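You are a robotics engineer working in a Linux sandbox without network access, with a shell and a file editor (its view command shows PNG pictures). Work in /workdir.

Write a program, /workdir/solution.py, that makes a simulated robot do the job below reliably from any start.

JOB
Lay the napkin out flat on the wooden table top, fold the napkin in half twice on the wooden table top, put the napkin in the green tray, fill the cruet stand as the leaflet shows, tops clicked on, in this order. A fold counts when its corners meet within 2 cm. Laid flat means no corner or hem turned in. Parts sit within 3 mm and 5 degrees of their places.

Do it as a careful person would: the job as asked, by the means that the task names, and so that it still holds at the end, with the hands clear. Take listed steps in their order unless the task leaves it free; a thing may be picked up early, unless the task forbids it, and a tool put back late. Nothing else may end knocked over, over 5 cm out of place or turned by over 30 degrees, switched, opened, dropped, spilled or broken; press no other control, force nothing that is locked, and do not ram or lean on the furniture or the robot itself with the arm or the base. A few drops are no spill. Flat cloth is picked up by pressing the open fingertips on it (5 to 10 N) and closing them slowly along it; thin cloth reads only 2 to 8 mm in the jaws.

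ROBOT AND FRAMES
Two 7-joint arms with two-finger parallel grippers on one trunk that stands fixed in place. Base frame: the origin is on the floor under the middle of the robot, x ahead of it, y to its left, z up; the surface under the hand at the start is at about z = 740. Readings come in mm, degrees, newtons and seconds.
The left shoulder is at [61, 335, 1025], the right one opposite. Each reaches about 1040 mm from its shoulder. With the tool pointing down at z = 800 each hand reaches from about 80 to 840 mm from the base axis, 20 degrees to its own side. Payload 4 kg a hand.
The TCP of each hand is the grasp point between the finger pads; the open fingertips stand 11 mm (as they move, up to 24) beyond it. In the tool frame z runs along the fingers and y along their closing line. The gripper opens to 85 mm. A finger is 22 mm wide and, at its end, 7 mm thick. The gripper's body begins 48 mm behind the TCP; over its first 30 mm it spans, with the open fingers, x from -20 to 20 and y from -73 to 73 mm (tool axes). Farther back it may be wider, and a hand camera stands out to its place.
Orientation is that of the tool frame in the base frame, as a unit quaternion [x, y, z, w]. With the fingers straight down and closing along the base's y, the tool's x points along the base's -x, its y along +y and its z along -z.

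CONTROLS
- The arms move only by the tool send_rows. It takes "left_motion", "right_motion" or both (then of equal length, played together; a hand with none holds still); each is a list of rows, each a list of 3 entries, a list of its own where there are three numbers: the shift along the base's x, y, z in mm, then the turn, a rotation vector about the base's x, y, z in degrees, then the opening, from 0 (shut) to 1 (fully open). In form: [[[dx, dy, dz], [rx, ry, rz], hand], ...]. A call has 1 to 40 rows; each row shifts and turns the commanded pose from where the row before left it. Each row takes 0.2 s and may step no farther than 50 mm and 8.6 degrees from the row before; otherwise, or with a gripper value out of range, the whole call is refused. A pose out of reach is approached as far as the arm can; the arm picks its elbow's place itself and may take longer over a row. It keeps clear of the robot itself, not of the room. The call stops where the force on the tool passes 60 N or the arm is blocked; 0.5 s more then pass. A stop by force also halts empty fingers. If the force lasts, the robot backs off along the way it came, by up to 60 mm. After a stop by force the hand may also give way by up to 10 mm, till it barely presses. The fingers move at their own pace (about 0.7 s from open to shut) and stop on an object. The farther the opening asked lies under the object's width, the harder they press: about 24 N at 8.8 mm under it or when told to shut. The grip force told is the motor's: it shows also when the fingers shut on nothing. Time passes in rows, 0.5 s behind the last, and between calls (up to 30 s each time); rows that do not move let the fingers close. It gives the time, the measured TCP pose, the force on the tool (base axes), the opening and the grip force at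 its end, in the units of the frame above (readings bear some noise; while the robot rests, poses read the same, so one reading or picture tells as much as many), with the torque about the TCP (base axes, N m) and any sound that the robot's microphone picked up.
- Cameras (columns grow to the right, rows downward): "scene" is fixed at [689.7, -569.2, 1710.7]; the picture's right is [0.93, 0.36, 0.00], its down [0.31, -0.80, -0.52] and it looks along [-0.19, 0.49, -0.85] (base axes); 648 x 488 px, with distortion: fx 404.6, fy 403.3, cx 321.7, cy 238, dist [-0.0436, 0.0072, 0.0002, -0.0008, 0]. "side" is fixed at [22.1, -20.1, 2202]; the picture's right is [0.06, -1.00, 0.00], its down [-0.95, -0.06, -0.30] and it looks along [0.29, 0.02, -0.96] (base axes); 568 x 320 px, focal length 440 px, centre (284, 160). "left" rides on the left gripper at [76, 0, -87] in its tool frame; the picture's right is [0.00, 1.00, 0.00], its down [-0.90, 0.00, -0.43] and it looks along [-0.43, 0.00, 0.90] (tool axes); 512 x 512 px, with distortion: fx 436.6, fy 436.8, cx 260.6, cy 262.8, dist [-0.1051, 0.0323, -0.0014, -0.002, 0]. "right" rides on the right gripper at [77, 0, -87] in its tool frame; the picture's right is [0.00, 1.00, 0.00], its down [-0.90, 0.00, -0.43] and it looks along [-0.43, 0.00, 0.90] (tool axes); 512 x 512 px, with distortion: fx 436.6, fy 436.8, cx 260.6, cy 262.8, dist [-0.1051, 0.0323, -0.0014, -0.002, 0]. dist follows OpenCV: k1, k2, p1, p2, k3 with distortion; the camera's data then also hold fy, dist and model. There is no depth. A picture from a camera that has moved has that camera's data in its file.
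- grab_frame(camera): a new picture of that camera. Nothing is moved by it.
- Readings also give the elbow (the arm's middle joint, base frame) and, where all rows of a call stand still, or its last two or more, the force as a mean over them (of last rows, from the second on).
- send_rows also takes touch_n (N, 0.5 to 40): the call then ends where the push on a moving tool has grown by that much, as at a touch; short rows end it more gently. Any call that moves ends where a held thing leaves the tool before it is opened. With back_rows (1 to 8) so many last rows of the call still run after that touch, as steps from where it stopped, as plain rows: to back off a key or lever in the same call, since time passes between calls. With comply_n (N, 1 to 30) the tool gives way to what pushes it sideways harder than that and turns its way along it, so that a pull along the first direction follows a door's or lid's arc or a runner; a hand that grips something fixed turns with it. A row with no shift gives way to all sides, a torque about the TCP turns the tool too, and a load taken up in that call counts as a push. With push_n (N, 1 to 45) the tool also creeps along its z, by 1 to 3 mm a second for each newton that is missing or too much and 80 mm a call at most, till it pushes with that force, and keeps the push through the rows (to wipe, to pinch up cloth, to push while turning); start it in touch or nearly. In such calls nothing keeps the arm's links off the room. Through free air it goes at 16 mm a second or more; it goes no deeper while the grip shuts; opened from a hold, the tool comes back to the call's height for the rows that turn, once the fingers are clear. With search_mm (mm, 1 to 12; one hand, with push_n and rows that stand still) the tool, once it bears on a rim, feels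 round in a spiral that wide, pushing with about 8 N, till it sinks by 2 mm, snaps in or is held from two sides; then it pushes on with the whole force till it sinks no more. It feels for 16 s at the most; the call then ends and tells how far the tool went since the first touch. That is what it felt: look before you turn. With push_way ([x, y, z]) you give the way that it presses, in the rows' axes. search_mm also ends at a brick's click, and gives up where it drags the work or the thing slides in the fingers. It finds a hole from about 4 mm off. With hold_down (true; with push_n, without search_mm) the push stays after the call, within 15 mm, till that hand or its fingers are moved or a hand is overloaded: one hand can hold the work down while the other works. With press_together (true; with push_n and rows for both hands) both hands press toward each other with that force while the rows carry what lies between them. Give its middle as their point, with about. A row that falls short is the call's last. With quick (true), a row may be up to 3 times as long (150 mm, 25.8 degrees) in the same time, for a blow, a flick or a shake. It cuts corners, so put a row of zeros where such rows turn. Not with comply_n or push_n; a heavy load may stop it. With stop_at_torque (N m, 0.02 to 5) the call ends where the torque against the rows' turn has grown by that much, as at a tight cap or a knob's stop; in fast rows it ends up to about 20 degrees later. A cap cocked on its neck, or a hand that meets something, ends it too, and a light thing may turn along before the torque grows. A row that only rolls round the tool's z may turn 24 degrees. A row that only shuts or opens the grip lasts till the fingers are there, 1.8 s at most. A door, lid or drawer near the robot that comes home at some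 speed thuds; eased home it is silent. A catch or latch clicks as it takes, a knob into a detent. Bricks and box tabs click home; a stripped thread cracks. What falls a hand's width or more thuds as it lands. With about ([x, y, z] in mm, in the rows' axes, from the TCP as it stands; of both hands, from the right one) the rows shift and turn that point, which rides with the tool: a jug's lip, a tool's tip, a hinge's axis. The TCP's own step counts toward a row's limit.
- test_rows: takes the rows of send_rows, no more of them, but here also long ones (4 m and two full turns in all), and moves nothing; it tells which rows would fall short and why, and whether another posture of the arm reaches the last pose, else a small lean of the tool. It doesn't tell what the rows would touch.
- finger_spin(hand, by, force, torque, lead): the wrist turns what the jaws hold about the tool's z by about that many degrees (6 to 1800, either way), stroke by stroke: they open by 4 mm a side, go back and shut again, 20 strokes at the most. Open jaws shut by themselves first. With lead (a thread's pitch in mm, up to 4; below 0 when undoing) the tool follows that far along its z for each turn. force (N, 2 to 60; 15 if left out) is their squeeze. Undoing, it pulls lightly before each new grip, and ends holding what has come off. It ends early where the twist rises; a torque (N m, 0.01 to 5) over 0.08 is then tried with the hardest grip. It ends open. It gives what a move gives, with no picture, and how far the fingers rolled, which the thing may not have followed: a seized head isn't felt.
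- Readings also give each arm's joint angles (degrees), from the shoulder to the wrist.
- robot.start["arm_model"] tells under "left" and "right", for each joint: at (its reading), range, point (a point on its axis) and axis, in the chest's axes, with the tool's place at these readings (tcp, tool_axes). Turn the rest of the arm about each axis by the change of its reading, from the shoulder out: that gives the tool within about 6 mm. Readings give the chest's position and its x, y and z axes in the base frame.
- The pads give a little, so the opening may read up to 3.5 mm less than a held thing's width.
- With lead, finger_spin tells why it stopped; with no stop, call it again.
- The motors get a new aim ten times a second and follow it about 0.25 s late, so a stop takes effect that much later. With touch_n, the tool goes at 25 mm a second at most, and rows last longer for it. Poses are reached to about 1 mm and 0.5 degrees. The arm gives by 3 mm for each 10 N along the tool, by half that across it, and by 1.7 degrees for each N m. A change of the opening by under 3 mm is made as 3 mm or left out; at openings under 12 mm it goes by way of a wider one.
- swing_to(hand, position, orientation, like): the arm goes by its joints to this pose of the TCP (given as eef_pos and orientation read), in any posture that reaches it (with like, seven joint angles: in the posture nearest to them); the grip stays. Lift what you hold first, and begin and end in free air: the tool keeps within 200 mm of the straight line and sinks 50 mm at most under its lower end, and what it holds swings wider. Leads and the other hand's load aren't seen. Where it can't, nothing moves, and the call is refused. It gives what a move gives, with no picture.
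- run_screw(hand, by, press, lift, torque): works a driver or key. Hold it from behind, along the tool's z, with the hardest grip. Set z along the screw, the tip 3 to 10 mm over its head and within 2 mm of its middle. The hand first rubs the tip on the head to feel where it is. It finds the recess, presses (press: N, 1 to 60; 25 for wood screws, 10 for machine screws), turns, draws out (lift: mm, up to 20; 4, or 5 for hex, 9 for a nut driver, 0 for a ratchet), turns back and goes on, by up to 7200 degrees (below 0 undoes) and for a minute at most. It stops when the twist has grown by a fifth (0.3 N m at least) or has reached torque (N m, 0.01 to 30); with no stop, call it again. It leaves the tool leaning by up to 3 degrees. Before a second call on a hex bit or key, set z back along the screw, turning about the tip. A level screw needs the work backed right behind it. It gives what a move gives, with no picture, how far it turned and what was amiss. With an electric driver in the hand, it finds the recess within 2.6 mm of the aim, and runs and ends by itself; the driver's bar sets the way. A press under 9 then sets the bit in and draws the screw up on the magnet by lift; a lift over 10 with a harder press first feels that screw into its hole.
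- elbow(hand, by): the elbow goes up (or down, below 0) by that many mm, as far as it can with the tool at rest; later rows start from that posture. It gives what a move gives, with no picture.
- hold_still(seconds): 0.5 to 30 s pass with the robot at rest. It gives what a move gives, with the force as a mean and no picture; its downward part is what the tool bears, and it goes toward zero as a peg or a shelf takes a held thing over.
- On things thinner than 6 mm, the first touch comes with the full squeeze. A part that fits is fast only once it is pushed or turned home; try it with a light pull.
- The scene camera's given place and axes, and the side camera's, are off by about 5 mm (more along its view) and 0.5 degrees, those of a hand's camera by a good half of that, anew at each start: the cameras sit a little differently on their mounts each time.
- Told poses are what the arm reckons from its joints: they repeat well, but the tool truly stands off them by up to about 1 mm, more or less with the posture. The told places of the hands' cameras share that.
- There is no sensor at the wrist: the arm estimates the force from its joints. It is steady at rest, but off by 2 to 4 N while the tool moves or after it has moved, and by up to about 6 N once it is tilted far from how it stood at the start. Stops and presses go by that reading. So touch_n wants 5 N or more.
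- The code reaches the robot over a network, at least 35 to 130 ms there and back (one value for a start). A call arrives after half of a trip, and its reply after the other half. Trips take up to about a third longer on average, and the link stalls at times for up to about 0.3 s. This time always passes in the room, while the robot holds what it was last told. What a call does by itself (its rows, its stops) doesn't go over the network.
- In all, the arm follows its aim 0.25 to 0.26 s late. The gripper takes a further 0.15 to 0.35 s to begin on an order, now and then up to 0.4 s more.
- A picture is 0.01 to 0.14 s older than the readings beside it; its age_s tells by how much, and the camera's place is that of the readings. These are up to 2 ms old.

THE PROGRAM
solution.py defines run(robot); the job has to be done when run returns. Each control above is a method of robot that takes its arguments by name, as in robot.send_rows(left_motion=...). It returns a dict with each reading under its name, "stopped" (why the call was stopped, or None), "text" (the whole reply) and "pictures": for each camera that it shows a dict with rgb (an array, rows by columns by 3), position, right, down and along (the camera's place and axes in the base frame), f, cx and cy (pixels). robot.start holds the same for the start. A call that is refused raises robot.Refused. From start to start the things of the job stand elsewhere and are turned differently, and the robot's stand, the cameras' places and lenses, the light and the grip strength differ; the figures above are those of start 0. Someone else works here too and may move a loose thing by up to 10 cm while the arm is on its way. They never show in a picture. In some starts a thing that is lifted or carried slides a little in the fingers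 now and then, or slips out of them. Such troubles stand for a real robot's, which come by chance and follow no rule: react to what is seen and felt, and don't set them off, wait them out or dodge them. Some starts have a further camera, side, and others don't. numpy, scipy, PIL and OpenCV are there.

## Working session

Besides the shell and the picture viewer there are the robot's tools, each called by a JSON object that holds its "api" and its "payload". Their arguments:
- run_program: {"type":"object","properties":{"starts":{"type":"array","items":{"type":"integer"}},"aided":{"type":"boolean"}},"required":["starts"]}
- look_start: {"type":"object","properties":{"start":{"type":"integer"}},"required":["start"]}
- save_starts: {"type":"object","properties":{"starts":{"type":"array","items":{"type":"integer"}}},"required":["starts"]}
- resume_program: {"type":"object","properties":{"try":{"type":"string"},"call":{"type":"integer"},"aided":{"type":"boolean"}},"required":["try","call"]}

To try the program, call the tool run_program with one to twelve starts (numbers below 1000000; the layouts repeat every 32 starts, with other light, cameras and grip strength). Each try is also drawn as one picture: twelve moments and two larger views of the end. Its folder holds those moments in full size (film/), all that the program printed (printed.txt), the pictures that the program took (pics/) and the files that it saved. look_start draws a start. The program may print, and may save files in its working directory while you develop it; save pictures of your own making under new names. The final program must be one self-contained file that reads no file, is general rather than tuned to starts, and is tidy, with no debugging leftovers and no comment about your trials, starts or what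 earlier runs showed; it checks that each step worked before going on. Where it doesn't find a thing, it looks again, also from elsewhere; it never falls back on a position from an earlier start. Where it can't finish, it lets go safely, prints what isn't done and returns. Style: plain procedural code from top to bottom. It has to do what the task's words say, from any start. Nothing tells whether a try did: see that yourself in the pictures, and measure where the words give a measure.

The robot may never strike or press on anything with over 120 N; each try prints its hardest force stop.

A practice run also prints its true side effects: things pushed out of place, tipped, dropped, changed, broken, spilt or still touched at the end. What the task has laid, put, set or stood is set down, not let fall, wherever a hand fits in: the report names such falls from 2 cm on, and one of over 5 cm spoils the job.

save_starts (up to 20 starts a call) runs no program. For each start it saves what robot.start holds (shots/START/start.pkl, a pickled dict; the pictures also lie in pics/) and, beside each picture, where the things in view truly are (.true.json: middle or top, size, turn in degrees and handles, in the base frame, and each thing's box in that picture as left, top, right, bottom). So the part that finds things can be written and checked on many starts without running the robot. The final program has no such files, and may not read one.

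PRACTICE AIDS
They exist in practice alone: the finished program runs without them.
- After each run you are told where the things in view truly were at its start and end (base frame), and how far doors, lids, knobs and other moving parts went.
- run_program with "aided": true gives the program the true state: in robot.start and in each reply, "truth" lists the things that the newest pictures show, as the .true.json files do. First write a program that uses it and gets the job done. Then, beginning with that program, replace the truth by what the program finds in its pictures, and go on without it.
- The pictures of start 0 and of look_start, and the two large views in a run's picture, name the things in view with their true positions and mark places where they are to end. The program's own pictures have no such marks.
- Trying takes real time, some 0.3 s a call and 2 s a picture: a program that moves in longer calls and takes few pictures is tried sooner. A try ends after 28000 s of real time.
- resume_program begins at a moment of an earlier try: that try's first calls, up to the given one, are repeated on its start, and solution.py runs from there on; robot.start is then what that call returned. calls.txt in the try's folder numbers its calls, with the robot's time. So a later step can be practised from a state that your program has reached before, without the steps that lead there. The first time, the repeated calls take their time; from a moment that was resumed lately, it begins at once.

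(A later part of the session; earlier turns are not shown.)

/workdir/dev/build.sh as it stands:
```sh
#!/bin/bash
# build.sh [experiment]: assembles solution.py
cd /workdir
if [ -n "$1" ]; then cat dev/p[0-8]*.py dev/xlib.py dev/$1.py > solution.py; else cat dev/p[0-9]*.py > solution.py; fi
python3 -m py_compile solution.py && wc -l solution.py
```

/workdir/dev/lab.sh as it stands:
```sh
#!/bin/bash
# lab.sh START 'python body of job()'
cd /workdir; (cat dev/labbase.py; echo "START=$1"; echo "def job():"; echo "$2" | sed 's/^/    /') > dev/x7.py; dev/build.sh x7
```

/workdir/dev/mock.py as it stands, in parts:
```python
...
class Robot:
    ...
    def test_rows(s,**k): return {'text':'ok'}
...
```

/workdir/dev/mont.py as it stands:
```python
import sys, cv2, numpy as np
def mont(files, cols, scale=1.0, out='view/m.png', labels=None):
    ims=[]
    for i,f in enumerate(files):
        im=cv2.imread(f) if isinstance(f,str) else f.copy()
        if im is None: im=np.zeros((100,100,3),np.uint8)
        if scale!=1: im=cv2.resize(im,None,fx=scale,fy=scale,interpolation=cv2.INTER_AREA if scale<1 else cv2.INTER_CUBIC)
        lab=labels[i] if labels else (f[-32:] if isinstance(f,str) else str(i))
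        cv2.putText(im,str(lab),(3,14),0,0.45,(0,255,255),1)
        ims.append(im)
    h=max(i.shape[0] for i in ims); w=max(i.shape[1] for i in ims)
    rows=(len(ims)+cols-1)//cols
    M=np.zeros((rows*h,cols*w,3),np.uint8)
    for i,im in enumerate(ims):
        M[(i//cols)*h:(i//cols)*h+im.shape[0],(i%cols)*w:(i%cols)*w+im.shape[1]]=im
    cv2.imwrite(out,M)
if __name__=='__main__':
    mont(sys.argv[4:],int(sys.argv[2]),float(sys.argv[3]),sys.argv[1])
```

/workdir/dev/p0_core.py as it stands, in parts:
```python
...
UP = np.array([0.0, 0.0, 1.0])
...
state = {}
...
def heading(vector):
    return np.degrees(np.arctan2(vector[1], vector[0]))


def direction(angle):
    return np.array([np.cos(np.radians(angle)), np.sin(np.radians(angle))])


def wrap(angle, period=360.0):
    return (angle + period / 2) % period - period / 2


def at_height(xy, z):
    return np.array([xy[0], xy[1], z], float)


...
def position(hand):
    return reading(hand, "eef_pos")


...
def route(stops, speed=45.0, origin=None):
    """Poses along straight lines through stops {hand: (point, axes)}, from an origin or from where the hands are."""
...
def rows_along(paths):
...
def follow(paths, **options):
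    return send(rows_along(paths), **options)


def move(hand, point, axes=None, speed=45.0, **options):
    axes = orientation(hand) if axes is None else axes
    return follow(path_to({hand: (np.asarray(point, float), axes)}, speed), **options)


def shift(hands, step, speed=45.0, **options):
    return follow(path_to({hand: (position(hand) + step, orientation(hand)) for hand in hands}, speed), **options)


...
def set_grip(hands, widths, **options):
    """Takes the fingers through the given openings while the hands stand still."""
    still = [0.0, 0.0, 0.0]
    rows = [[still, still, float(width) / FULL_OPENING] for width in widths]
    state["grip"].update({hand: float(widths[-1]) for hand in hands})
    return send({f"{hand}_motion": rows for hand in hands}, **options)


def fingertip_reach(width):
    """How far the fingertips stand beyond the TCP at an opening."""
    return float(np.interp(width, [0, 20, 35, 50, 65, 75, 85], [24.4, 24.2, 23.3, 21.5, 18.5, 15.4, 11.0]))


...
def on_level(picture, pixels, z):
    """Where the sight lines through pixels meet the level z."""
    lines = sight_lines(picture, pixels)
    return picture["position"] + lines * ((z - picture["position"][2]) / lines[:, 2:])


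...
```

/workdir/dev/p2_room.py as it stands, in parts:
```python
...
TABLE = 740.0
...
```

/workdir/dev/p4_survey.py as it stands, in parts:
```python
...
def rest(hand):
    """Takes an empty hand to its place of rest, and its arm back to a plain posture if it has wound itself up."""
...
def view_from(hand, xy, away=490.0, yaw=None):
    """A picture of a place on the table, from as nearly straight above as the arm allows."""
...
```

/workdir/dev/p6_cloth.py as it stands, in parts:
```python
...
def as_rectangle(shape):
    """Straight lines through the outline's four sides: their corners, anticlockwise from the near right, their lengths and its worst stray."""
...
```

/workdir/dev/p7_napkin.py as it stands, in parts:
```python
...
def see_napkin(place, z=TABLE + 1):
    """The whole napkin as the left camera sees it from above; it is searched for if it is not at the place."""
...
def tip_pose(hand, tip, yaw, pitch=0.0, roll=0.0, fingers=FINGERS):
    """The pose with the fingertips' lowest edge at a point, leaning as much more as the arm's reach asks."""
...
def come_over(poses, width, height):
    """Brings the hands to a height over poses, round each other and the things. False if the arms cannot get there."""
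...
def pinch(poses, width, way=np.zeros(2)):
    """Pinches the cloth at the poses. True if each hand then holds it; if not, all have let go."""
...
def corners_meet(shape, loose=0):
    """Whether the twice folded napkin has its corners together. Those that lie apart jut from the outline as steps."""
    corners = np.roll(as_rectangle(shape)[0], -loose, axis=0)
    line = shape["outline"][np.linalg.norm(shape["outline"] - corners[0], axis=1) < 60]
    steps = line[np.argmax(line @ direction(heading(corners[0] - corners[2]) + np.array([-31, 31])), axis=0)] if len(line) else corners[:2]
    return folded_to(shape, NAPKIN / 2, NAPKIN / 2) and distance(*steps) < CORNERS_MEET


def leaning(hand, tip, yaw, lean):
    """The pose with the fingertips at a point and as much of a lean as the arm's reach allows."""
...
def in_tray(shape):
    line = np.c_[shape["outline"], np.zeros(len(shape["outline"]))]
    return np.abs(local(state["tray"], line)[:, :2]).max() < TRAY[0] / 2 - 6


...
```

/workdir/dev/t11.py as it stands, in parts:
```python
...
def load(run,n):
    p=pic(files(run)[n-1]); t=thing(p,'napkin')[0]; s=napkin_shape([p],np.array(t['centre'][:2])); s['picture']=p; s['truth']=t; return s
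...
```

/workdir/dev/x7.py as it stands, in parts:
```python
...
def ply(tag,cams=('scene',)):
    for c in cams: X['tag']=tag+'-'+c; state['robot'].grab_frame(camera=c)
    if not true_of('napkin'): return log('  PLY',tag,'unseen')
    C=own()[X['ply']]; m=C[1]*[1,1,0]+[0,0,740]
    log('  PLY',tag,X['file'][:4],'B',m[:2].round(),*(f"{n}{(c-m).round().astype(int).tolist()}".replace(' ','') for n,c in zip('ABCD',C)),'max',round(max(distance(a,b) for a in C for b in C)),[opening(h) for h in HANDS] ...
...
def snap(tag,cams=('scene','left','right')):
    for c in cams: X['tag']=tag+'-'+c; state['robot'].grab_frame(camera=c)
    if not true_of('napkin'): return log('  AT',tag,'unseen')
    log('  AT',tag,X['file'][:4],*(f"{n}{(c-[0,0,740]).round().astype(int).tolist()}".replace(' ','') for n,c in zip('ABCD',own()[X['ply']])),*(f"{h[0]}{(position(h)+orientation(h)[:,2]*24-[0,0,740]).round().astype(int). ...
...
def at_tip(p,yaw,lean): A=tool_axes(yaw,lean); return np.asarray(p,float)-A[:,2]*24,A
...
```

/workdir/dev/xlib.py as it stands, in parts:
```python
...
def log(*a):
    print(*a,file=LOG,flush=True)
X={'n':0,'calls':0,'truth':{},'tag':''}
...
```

View /workdir/view/a.png

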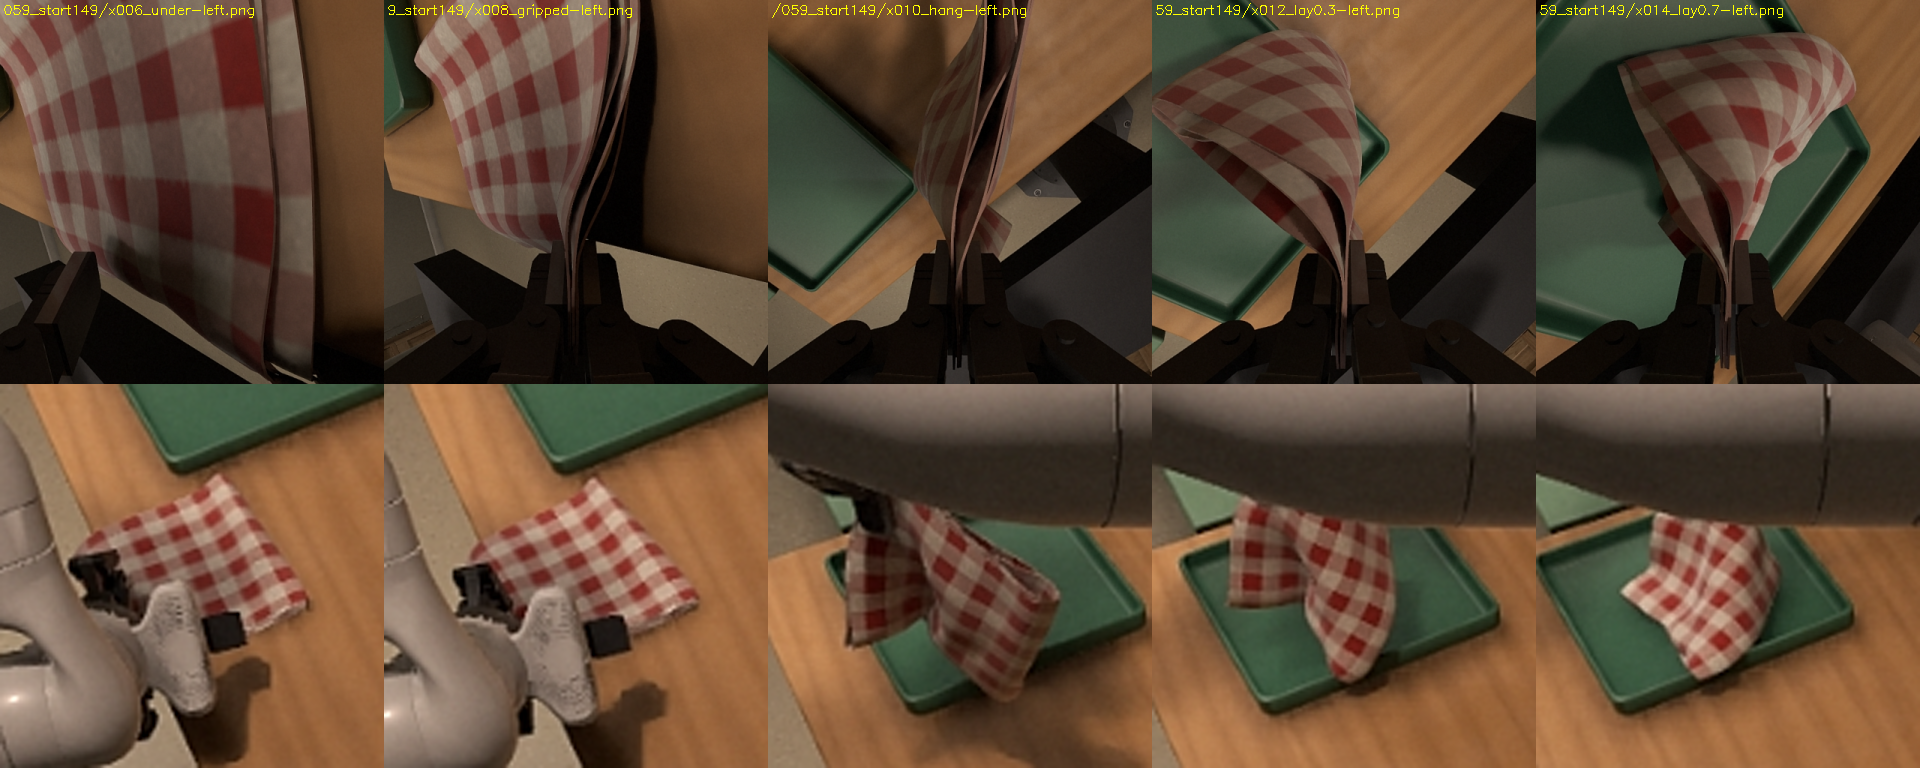

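```bash
cd /workdir && cat > dev/jd.txt <<'E'
import re
rest("right")
p=view_from("left",np.array([230.,20]),400,0.0)
def lowest(x,y,th,ln,flip=0):
    first=route([{'left':at_tip([x,y,800],th-90+flip,direction(th)*ln)}],60)['left']
    L=first[::-(len(first)//14+1)][::-1]; n=len(L); L+=[at_tip([x,y,z],th-90+flip,direction(th)*ln) for z in range(770,684,-5)]
    t=state['robot'].r.test_rows(**rows_along({'left':L}))['text']
    if 'fall short' not in t: return 'ok'
    r=int(re.search(r'row (\d+)',t).group(1)); w='B' if 'body' in t else 'A' if 'other arm' in t else 'J'
    return w+(str(770-5*(r-n-2)-740) if r>n else 'up')
for w in (85,40):
    set_grip(['left'],[w])
    for y in ((0,) if w==85 else (0,80)):
      for x in (150,165,180,195):
        log(w,y,x,*(f"{th}/{ln}:{lowest(x,y,th,ln)}" for th in (0,30,60,90) for ln in (20,35,50)))
E
dev/lab.sh 149 "$(cat dev/jd.txt)"; python3 - <<'E'
import json,numpy as np,cv2
exec(open('/workdir/dev/p0_core.py').read())
p=json.load(open('/workdir/runs/059_start149/x003_start-scene.json')); p={k:np.array(v) if isinstance(v,list) and k!='truth' else v for k,v in p.items()}
s=json.load(open('/workdir/runs/059_start149/x007_gripped-scene.json')); s={k:np.array(v) if isinstance(v,list) and k!='truth' else v for k,v in s.items()}
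for z in (700,720,740): print(z,on_level(p,[[100,262],[400,262],[100,378],[256,385],[400,390]],z)[:,0].round(),on_level(s,[[60,137],[175,400]],z).round())
E
```

```text
2176 solution.py
700 [267. 269. 136. 138. 138.] [[ 143.  531.  700.]
 [ 175. -336.  700.]]
720 [269. 271. 144. 146. 146.] [[ 146.  503.  720.]
 [ 177. -345.  720.]]
740 [271. 273. 152. 154. 155.] [[ 149.  475.  740.]
 [ 180. -353.  740.]]
```

{"api": "resume_program", "payload": {"try": "055_start149", "call": 141, "aided": true}}

```text
start 149: the program ran to its end; ended at 270 s after 153 calls; force stops 0; side effects: none; picture: runs/060_start149/film.png
truly, at the start (base frame, mm): napkin middle [448.0, -28.0, 754.0], its own corners [[425.0, 10.0, 741.0], [473.0, 49.0, 769.0], [588.0, -18.0, 741.0], [373.0, -118.0, 741.0]], 34% lying open; wooden table top top [685.0, -185.0, 740.0], turned -90.0 degrees; napkin tray top [458.0, 308.0, 745.0], turned -88.0 degrees; cruet stand middle [450.0, -285.0, 761.0], turned -90.0 degrees; oil cruet middle [557.0, -149.0, 794.0], turned -166.0 degrees; vinegar cruet middle [580.0, -523.0, 794.0], turned -85.0 degrees; cheese shaker middle [644.0, -231.0, 784.0], turned 170.0 degrees; chili shaker middle [562.0, -319.0, 784.0], turned 56.0 degrees; pourer middle [503.0, -527.0, 753.0], turned 74.0 degrees; pourer middle [440.0, -530.0, 753.0], turned 68.0 degrees; shaker top middle [549.0, -422.0, 756.0], turned 5.0 degrees; shaker top middle [764.0, -344.0, 748.0], turned -21.0 degrees; white serving board middle [525.0, -325.0, 744.0], turned -90.0 degrees; green tray middle [458.0, 308.0, 751.0], turned -88.0 degrees
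truly, at the end (base frame, mm): napkin middle [471.0, 69.0, 742.0], its own corners [[547.0, -6.0, 742.0], [545.0, -4.0, 741.0], [543.0, -6.0, 744.0], [539.0, -4.0, 743.0]], 26% lying open; wooden table top top [685.0, -185.0, 740.0], turned -90.0 degrees; napkin tray top [458.0, 308.0, 745.0], turned -88.0 degrees; cruet stand middle [450.0, -285.0, 761.0], turned -90.0 degrees; oil cruet middle [653.0, -319.0, 802.0], turned -166.0 degrees; vinegar cruet middle [580.0, -523.0, 794.0], turned -85.0 degrees; cheese shaker middle [638.0, -407.0, 784.0], turned 169.0 degrees; chili shaker middle [562.0, -319.0, 784.0], turned 56.0 degrees; pourer middle [503.0, -527.0, 753.0], turned 74.0 degrees; pourer middle [440.0, -530.0, 753.0], turned 68.0 degrees; shaker top middle [549.0, -422.0, 756.0], turned 5.0 degrees; shaker top middle [764.0, -344.0, 748.0], turned -21.0 degrees; white serving board middle [525.0, -325.0, 744.0], turned -90.0 degrees
85 0 150 0/20:B10 0/35:Bup 0/50:Bup 30/20:B10 30/35:B20 30/50:B35 60/20:B10 60/35:B20 60/50:B35 90/20:B10 90/35:B20 90/50:B35
85 0 165 0/20:B10 0/35:Bup 0/50:Bup 30/20:B10 30/35:B20 30/50:B35 60/20:B10 60/35:B20 60/50:B35 90/20:B10 90/35:B20 90/50:B35
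85 0 180 0/20:B10 0/35:Bup 0/50:Bup 30/20:B10 30/35:B20 30/50:B35 60/20:B10 60/35:B20 60/50:B35 90/20:B-50 90/35:B-35 90/50:B-15
85 0 195 0/20:B10 0/35:Bup 0/50:Bup 30/20:B10 30/35:B20 30/50:B35 60/20:B10 60/35:B20 60/50:B30 90/20:ok 90/35:ok 90/50:ok
40 0 150 0/20:B10 0/35:Bup 0/50:Bup 30/20:B10 30/35:B15 30/50:B25 60/20:B10 60/35:B15 60/50:B25 90/20:B10 90/35:B15 90/50:B25
40 0 165 0/20:B10 0/35:Bup 0/50:Bup 30/20:B10 30/35:B15 30/50:B25 60/20:B10 60/35:B15 60/50:B25 90/20:B10 90/35:B15 90/50:B25
40 0 180 0/20:B10 0/35:Bup 0/50:Bup 30/20:B10 30/35:B15 30/50:B25 60/20:B10 60/35:B15 60/50:B25 90/20:B-50 90/35:B-35 90/50:B-20
40 0 195 0/20:B5 0/35:Bup 0/50:Bup 30/20:B5 30/35:B10 30/50:B20 60/20:B-25 60/35:B-5 60/50:B10 90/20:ok 90/35:ok 90/50:ok
40 80 150 0/20:B10 0/35:Bup 0/50:Bup 30/20:B10 30/35:Bup 30/50:Bup 60/20:B10 60/35:B15 60/50:B25 90/20:B10 90/35:B15 90/50:B25
40 80 165 0/20:B10 0/35:B15 0/50:Bup 30/20:B10 30/35:Bup 30/50:Bup 60/20:B10 60/35:B15 60/50:B25 90/20:B10 90/35:B15 90/50:B25
40 80 180 0/20:B10 0/35:B15 0/50:Bup 30/20:B10 30/35:B15 30/50:Bup 60/20:B10 60/35:B15 60/50:B25 90/20:B-50 90/35:B-35 90/50:B-20
40 80 195 0/20:B5 0/35:B15 0/50:Bup 30/20:B5 30/35:B10 30/50:Bup 60/20:B-25 60/35:B-5 60/50:B10 90/20:ok 90/35:ok 90/50:ok
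DONE job t261 real 204
```

```bash
cd /workdir
for r in 050 051 053 054; do echo == $r; grep -v "^    " runs/${r}_start149/log.txt | cut -c1-170; sed -n '/^def job/,$p' runs/${r}_start149/solution.py | cut -c1-220; done; python3 dev/mont.py view/a.png 4 1 $(for r in 050 051 053 054; do ls runs/${r}_start149/n*.png | tail -1; done)
```

```text
== 050
  SEE n001.png 0.27 gap 8 st3 sides [159. 162. 158. 162.] z [2. 1. 4. 3.] top 754.0 mid [404.  58.]
  PLY start x002 B [338. -26.] A[2,4,3] B[0,0,4] C[3,-2,1] D[0,-4,2] max 8 [85.2, 85.2]
[[335.5 -31.2]
 [493.2 -13. ]
 [471.2 147.8]
 [314.3 129. ]] 52.837498
  pinch 56 l yaw -127 lean 0 o3.6
  AT pinched x005 A[346,-9,3] B[345,-12,4] C[346,-21,1] D[344,-21,2] l[455,127,11]o3.6 r[480,-430,285]o85.2 gap 439 c13
  AT drag35 x007 A[527,97,3] B[526,93,4] C[526,84,1] D[524,84,2] l[628,231,25]o3.6 r[480,-430,285]o85.2 gap 555 c16
  AT drag49 x009 A[541,100,3] B[543,94,3] C[544,87,1] D[543,86,2] l[601,248,51]o3.6 r[480,-430,285]o85.2 gap 554 c19
  AT drag99 x011 A[555,157,2] B[559,154,3] C[566,148,1] D[566,147,2] l[500,305,49]o3.6 r[480,-430,285]o85.2 gap 594 c22
  AT drag130 x013 A[509,237,8] B[513,237,8] C[523,234,6] D[521,233,6] l[395,367,17]o3.6 r[480,-430,285]o85.2 gap 673 c25
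  SEE n014.png 0.23 gap 14 st18 sides [158. 169. 144. 136.] z [6. 6. 9. 8.] top 781.0 mid [449. 316.]
  PLY TRAY x015 B [514. 236.] A[-5,1,8] B[0,0,9] C[9,-2,6] D[7,-3,6] max 14 [85.2, 85.2]
  MEET False 0.23 gap 14 st18 [8, 63, 63] [[521, 233, 6], [523, 234, 6], [514, 236, 9], [509, 237, 8]]
False True
DONE job t261 real 181
def job():
    
    s=see_napkin(np.array([403.,59])); ply("start"); c=as_rectangle(s)[0]; f=heading(c[2]-c[0]); hold=c[2]-direction(f)*27
    log(c,f)
    pinch({"left":tip_pose("left",at_height(hold,TABLE),f-180,0,fingers=fingertip_reach(56)+.7)},56); snap("pinched")
    T=state["tray"]["foot"][:2]; a=state["tray"]["yaw"]; end=T+direction(a+135)*86; w=end-direction(a+148)*270
    P=lambda s,z:at_height(w+(end-w)*s,z)
    drag("left",hold,f,[at_height(w,25),P(.12,50),P(.55,50),P(1,16)])
    clear_off(["left"]); s=see_napkin(T,TABLE+9); ply("TRAY"); log(corners_meet(s),in_tray(s))
    
== 051
  SEE n001.png 0.27 gap 8 st4 sides [158. 163. 158. 161.] z [2. 1. 4. 3.] top 754.0 mid [403.  58.]
  PLY start x002 B [338. -26.] A[2,4,3] B[0,0,4] C[3,-2,1] D[0,-4,2] max 8 [85.2, 85.2]
  pinch 38 l yaw -127 lean 0 o1.6
  AT pinched x003 A[342,-15,3] B[339,-18,4] C[344,-24,1] D[342,-25,2] l[458,131,12]o1.6 r[480,-430,285]o85.2 gap 443 c11
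  AT drag36 x004 A[501,97,3] B[500,94,4] C[499,83,1] D[497,82,2] l[626,236,35]o1.6 r[480,-430,285]o85.2 gap 554 c13
  AT drag50 x005 A[517,97,3] B[517,93,4] C[518,83,1] D[517,82,2] l[596,253,58]o1.6 r[480,-430,285]o85.2 gap 557 c15
  AT drag100 x006 A[566,140,3] B[569,138,4] C[580,128,1] D[578,129,2] l[497,309,59]o1.6 r[480,-430,285]o85.2 gap 596 c17
  AT drag131 x007 A[524,235,8] B[526,236,9] C[551,228,6] D[546,230,7] l[390,371,14]o1.6 r[480,-430,285]o85.2 gap 678 c19
  AT down x008 A[523,235,8] B[525,237,9] C[551,228,6] D[546,230,7] l[390,371,11]o1.6 r[480,-430,285]o85.2 gap 677 c21
  AT opened x009 A[523,234,8] B[525,236,8] C[551,227,6] D[546,229,7] l[391,370,4]o44.8 r[480,-430,285]o85.2 gap 680 c23
  SEE n010.png 0.28 gap 29 st22 sides [184. 155. 162. 170.] z [7. 6. 8. 8.] top 764.0 mid [456. 302.]
  PLY TRAY x011 B [524. 236.] A[-1,-2,8] B[0,0,8] C[27,-9,6] D[22,-7,7] max 29 [84.8, 85.2]
  MEET False 0.28 gap 29 st22 [45, 45, 46] [[546, 229, 7], [551, 227, 6], [524, 236, 8], [523, 234, 8]]
False True
DONE job t262 real 196
def job():
    
    s=see_napkin(np.array([403.,59])); ply("start"); c=as_rectangle(s)[0]; f=heading(c[2]-c[0]); hold=c[2]-direction(f)*20
    pinch({"left":tip_pose("left",at_height(hold,TABLE),f-180,0,fingers=fingertip_reach(38)+.7)},38); snap("pinched",("left",))
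    T=state["tray"]["foot"][:2]; a=state["tray"]["yaw"]; end=T+direction(a+135)*92; w=end-direction(a+148)*270
    P=lambda s,z:at_height(w+(end-w)*s,z)
    drag("left",hold,f,[at_height(w,35),P(.12,58),P(.55,58),P(1,14)],cams=("scene",))
    set_grip(["left"],[0]*4,push_n=4); snap("down",("left",))
    set_grip(["left"],[13,24,34,44,44,44],push_n=4); snap("opened",("left",))
    shift(["left"],UP*80,25); s=see_napkin(T,TABLE+9); ply("TRAY"); log(corners_meet(s),in_tray(s))
    
== 053
  SEE n001.png 0.27 gap 8 st3 sides [159. 162. 158. 161.] z [2. 1. 4. 3.] top 754.0 mid [404.  58.]
  PLY start x002 B [338. -26.] A[2,4,3] B[0,0,4] C[3,-2,1] D[0,-4,2] max 8 [85.2, 85.2]
put_in_tray {} c4 t225
  pinch 56 l yaw -127 lean 0 o4.0
  AT pinched x003 A[344,-14,3] B[343,-17,4] C[344,-23,1] D[342,-23,2] l[455,127,9]o4.0 r[480,-430,285]o85.2 gap 440 c11
  AT pre x004 A[513,230,7] B[518,230,7] C[531,234,6] D[532,231,7] l[397,365,14]o3.6 r[480,-430,285]o85.2 gap 673 c13
  AT post x005 A[513,229,7] B[518,229,7] C[531,233,6] D[531,230,7] l[397,366,0]o62.0 r[480,-430,285]o85.2 gap 675 c15
  SEE n006.png 0.2 gap 18 st15 sides [108. 168. 155. 156.] z [7. 6. 7. 7.] top 779.0 mid [466. 309.]
  PLY TRAY x007 B [518. 229.] A[-5,0,7] B[0,0,7] C[13,4,6] D[13,1,7] max 18 [84.8, 85.2]
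  MEET False 0.2 gap 18 st15 [8, 10, 18] [[531, 230, 7], [531, 233, 6], [518, 229, 7], [513, 229, 7]]
False True
DONE job t261 real 197
def job():
    
    s=see_napkin(np.array([403.,59])); ply("start")
    hook("pinch",lambda w,*a: w=="post" and snap("pinched",("left",)))
    hook("set_grip",lambda w,h,ws,*a: len(ws)==11 and snap(w,("left",)))
    s=put_in_tray(s); ply("TRAY"); log(corners_meet(s,1),in_tray(s))
    
== 054
  SEE n001.png 0.27 gap 8 st4 sides [158. 163. 158. 161.] z [2. 1. 4. 3.] top 754.0 mid [403.  58.]
  PLY start x002 B [338. -26.] A[2,4,3] B[0,0,4] C[3,-2,1] D[0,-4,2] max 8 [85.2, 85.2]
  pinch 60 l yaw -37 lean 3 o2.8
  AT pinched x003 A[337,-20,3] B[335,-24,4] C[338,-26,1] D[335,-28,2] l[441,108,10]o2.8 r[480,-430,285]o85.2 gap 435 c11
  AT lifted x005 A[370,22,3] B[368,18,4] C[368,10,1] D[365,9,2] l[435,100,110]o2.8 r[480,-430,285]o85.2 gap 447 c14
  AT turned x007 A[665,169,3] B[663,168,3] C[679,155,1] D[680,153,2] l[566,231,110]o2.8 r[480,-430,285]o85.2 gap 601 c17
  AT rim x009 A[570,265,29] B[566,264,28] C[600,263,16] D[596,260,24] l[446,324,86]o2.8 r[480,-430,285]o85.2 gap 694 c20
  AT down x011 A[559,279,20] B[555,278,18] C[579,281,40] D[574,276,38] l[410,353,16]o2.8 r[480,-430,285]o85.2 gap 744 c23
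  AT opened x012 A[559,279,20] B[556,278,19] C[577,281,41] D[573,277,39] l[409,353,15]o36.9 r[480,-430,285]o85.2 gap 744 c25
  SEE n013.png 0.23 gap 21 st22 sides [164. 108. 183. 168.] z [39. 41. 19. 20.] top 781.0 mid [479. 311.]
  PLY TRAY x014 B [556. 278.] A[3,1,20] B[0,0,19] C[21,3,41] D[17,-1,39] max 21 [85.2, 85.2]
  MEET False 0.23 gap 21 st22 [26, 27, 29] [[573, 277, 39], [577, 281, 41], [556, 278, 19], [559, 279, 20]]
False False
DONE job t256 real 192
def job():
    INNER,W,ROLL=50,60,3
    s=see_napkin(np.array([403.,59])); ply("start"); c=as_rectangle(s)[0]; f=heading(c[2]-c[0]); F=direction(f)
    pinch({"left":tip_pose("left",at_height(c[2]-F*(INNER-W/2),TABLE+2),f-90,0,-ROLL,fingers=fingertip_reach(W)+.7)},W,-F); snap("pinched",("left",))
    T=state["tray"]["foot"][:2]; a=state["tray"]["yaw"]+135; A=direction(a); end=T+A*(116-INNER); B=direction(a+5)
    def go(stops,tag): follow(route([{"left":tip_pose("left",at_height(p,TABLE+z),y-90,0,-r)} for p,z,y,r in stops],14)); snap(tag,("scene","left"))
    go([(c[2]-F*(INNER+5),60,f,15),(c[2]-F*(INNER+10),110,f,20)],"lifted")
    go([(end-B*300,110,f-15,20),(end-B*200,110,a-45,20)],"turned")
    go([(end-B*100,105,a-15,20),(end-B*45,85,a-8,20)],"rim")
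    go([(end-B*18,50,a-5,20),(end,16,a-3,20)],"down")
    set_grip(["left"],[13,25,37,37]); snap("opened",("left",))
    shift(["left"],UP*80,25); s=see_napkin(T,TABLE+9); ply("TRAY"); log(corners_meet(s,1),in_tray(s))
```

View /workdir/view/a.png

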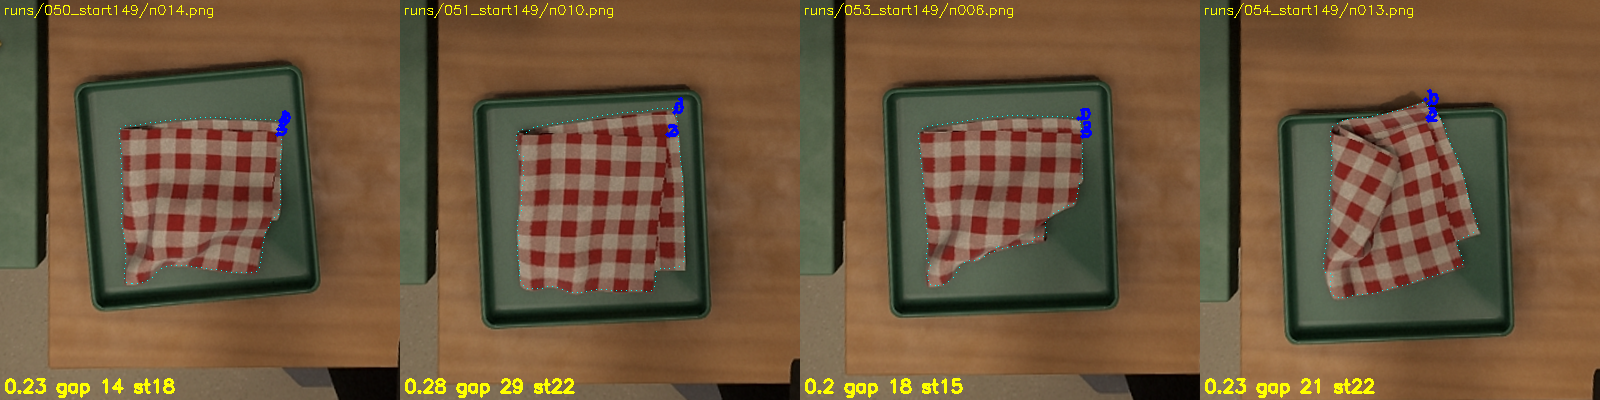

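```bash
cd /workdir && cat > dev/jc.txt <<'E'
MODE="arch"
rest("right")
s=see_napkin(np.array([466.,73])); ply("start")
c=as_rectangle(s)[0]; mid=c.mean(0); T=state["tray"]["foot"][:2]; f=state["tray"]["yaw"]+122; F=direction(f)
goal=T-F*285; angle=wrap(f-heading(mid-c[1]))
start,end=(tip_pose("left",at_height(p,TABLE+14),y,fingers=11) for p,y in((mid,-angle/2),(goal,angle/2)))
come_over({"left":start},85,20); move("left",*start,speed=10); set_grip(["left"],[85]*6,push_n=5)
move("left",at_height(end[0],position("left")[2]),end[1],speed=12,push_n=5); shift(["left"],UP*60,25)
s=see_napkin(goal); ply("slid"); log("call",X["calls"])
c=as_rectangle(s)[0]; P=c[np.argmax(c@F)]; f=heading(P-c.mean(0)); F=direction(f)
if MODE=="arch":
    INNER,W,off=50,60,-90
    pinch({"left":tip_pose("left",at_height(P-F*(INNER-W/2),TABLE+2),f+off,0,-3,fingers=fingertip_reach(W)+.7)},W,-F)
else:
    INNER,W,off=27,56,-180
    pinch({"left":tip_pose("left",at_height(P-F*INNER,TABLE),f+off,0,fingers=fingertip_reach(W)+.7)},W)
snap("pinched",("left",))
a=state["tray"]["yaw"]+129; end=T+direction(a)*(114-INNER); p0=P-F*INNER
def go(stops,tag): follow(route([{"left":leaning("left",at_height(p0+(end-p0)*u,TABLE+z),f+(a-f)*u+off,-F*r)} for u,z,r in stops],14)); snap(tag,("scene","left"))
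go([(0.06,45,12),(0.2,58,20),(.45,58,20)],"in")
go([(.72,55,20)],"wings")
go([(1,14,20)],"down")
set_grip(["left"],[13,25,37,37])
shift(["left"],UP*80,25); s=see_napkin(T,TABLE+9); ply("TRAY"); log(corners_meet(s,1),in_tray(s))
E
dev/lab.sh 149 "$(cat dev/jc.txt)"
```

```text
2185 solution.py
```

{"api": "resume_program", "payload": {"try": "055_start149", "call": 141, "aided": true}}

```text
start 149: the program ran to its end; ended at 293 s after 40 calls; force stops 0; side effects: none; picture: runs/061_start149/film.png
truly, at the start (base frame, mm): napkin middle [448.0, -28.0, 754.0], its own corners [[425.0, 10.0, 741.0], [473.0, 49.0, 769.0], [588.0, -18.0, 741.0], [373.0, -118.0, 741.0]], 34% lying open; wooden table top top [685.0, -185.0, 740.0], turned -90.0 degrees; napkin tray top [458.0, 308.0, 745.0], turned -88.0 degrees; cruet stand middle [450.0, -285.0, 761.0], turned -90.0 degrees; oil cruet middle [557.0, -149.0, 794.0], turned -166.0 degrees; vinegar cruet middle [580.0, -523.0, 794.0], turned -85.0 degrees; cheese shaker middle [644.0, -231.0, 784.0], turned 170.0 degrees; chili shaker middle [562.0, -319.0, 784.0], turned 56.0 degrees; pourer middle [503.0, -527.0, 753.0], turned 74.0 degrees; pourer middle [440.0, -530.0, 753.0], turned 68.0 degrees; shaker top middle [549.0, -422.0, 756.0], turned 5.0 degrees; shaker top middle [764.0, -344.0, 748.0], turned -21.0 degrees; white serving board middle [525.0, -325.0, 744.0], turned -90.0 degrees; green tray middle [458.0, 308.0, 751.0], turned -88.0 degrees
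truly, at the end (base frame, mm): napkin middle [481.0, 306.0, 747.0], its own corners [[564.0, 234.0, 755.0], [565.0, 236.0, 754.0], [553.0, 244.0, 749.0], [552.0, 241.0, 748.0]], 27% lying open; wooden table top top [685.0, -185.0, 740.0], turned -90.0 degrees; napkin tray top [458.0, 308.0, 745.0], turned -88.0 degrees; cruet stand middle [450.0, -285.0, 761.0], turned -90.0 degrees; oil cruet middle [653.0, -319.0, 802.0], turned -166.0 degrees; vinegar cruet middle [580.0, -523.0, 794.0], turned -85.0 degrees; cheese shaker middle [638.0, -407.0, 784.0], turned 169.0 degrees; chili shaker middle [562.0, -319.0, 784.0], turned 56.0 degrees; pourer middle [503.0, -527.0, 753.0], turned 74.0 degrees; pourer middle [440.0, -530.0, 753.0], turned 68.0 degrees; shaker top middle [549.0, -422.0, 756.0], turned 5.0 degrees; shaker top middle [764.0, -344.0, 748.0], turned -21.0 degrees; white serving board middle [525.0, -325.0, 744.0], turned -90.0 degrees; green tray middle [458.0, 308.0, 751.0], turned -88.0 degrees
  SEE n001.png 0.26 gap 8 st3 sides [162. 157. 161. 161.] z [2. 1. 4. 3.] top 754.0 mid [466.  72.]
  PLY start x002 B [543.  -6.] A[-4,2,3] B[0,0,4] C[2,2,1] D[4,0,2] max 8 [85.2, 85.2]
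  SEE n003.png 0.27 gap 9 st4 sides [160. 157. 160. 159.] z [2. 1. 4. 3.] top 754.0 mid [605.  73.]
  PLY slid x004 B [665. -19.] A[-4,3,3] B[0,0,4] C[2,1,1] D[3,-2,2] max 9 [85.2, 85.2]
call 17
  pinch 60 l yaw 34 lean 3 o2.4
  AT pinched x005 A[659,-17,3] B[662,-17,4] C[666,-19,1] D[666,-22,2] l[571,123,8]o2.4 r[480,-430,286]o85.2 gap 469 c24
  AT in x007 A[622,123,3] B[626,124,3] C[632,119,1] D[633,117,2] l[502,228,58]o2.4 r[480,-430,286]o85.2 gap 611 c27
  AT wings x009 A[589,184,14] B[591,187,16] C[600,181,1] D[602,179,8] l[459,292,55]o2.4 r[480,-430,286]o85.2 gap 672 c30
  AT down x011 A[552,243,8] B[552,246,9] C[565,236,14] D[564,235,15] l[416,355,13]o2.4 r[480,-430,286]o85.2 gap 749 c33
  SEE n012.png 0.27 gap 15 st12 sides [168. 166. 163. 156.] z [15. 14.  9.  8.] top 760.0 mid [476. 306.]
  PLY TRAY x013 B [553. 244.] A[-1,-3,8] B[0,0,9] C[12,-8,14] D[11,-10,15] max 15 [85.2, 85.2]
  MEET True 0.27 gap 15 st12 [8, 9, 12] [[564, 234, 15], [565, 236, 14], [553, 244, 9], [552, 241, 8]]
True True
DONE job t292 real 195
```

```bash
cd /workdir && R=runs/061_start149; python3 dev/mont.py view/a.png 5 0.75 $R/x005*.png $R/x007*.png $R/x009*.png $R/x011*.png $R/n012.png
```

```text
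(no output)
```

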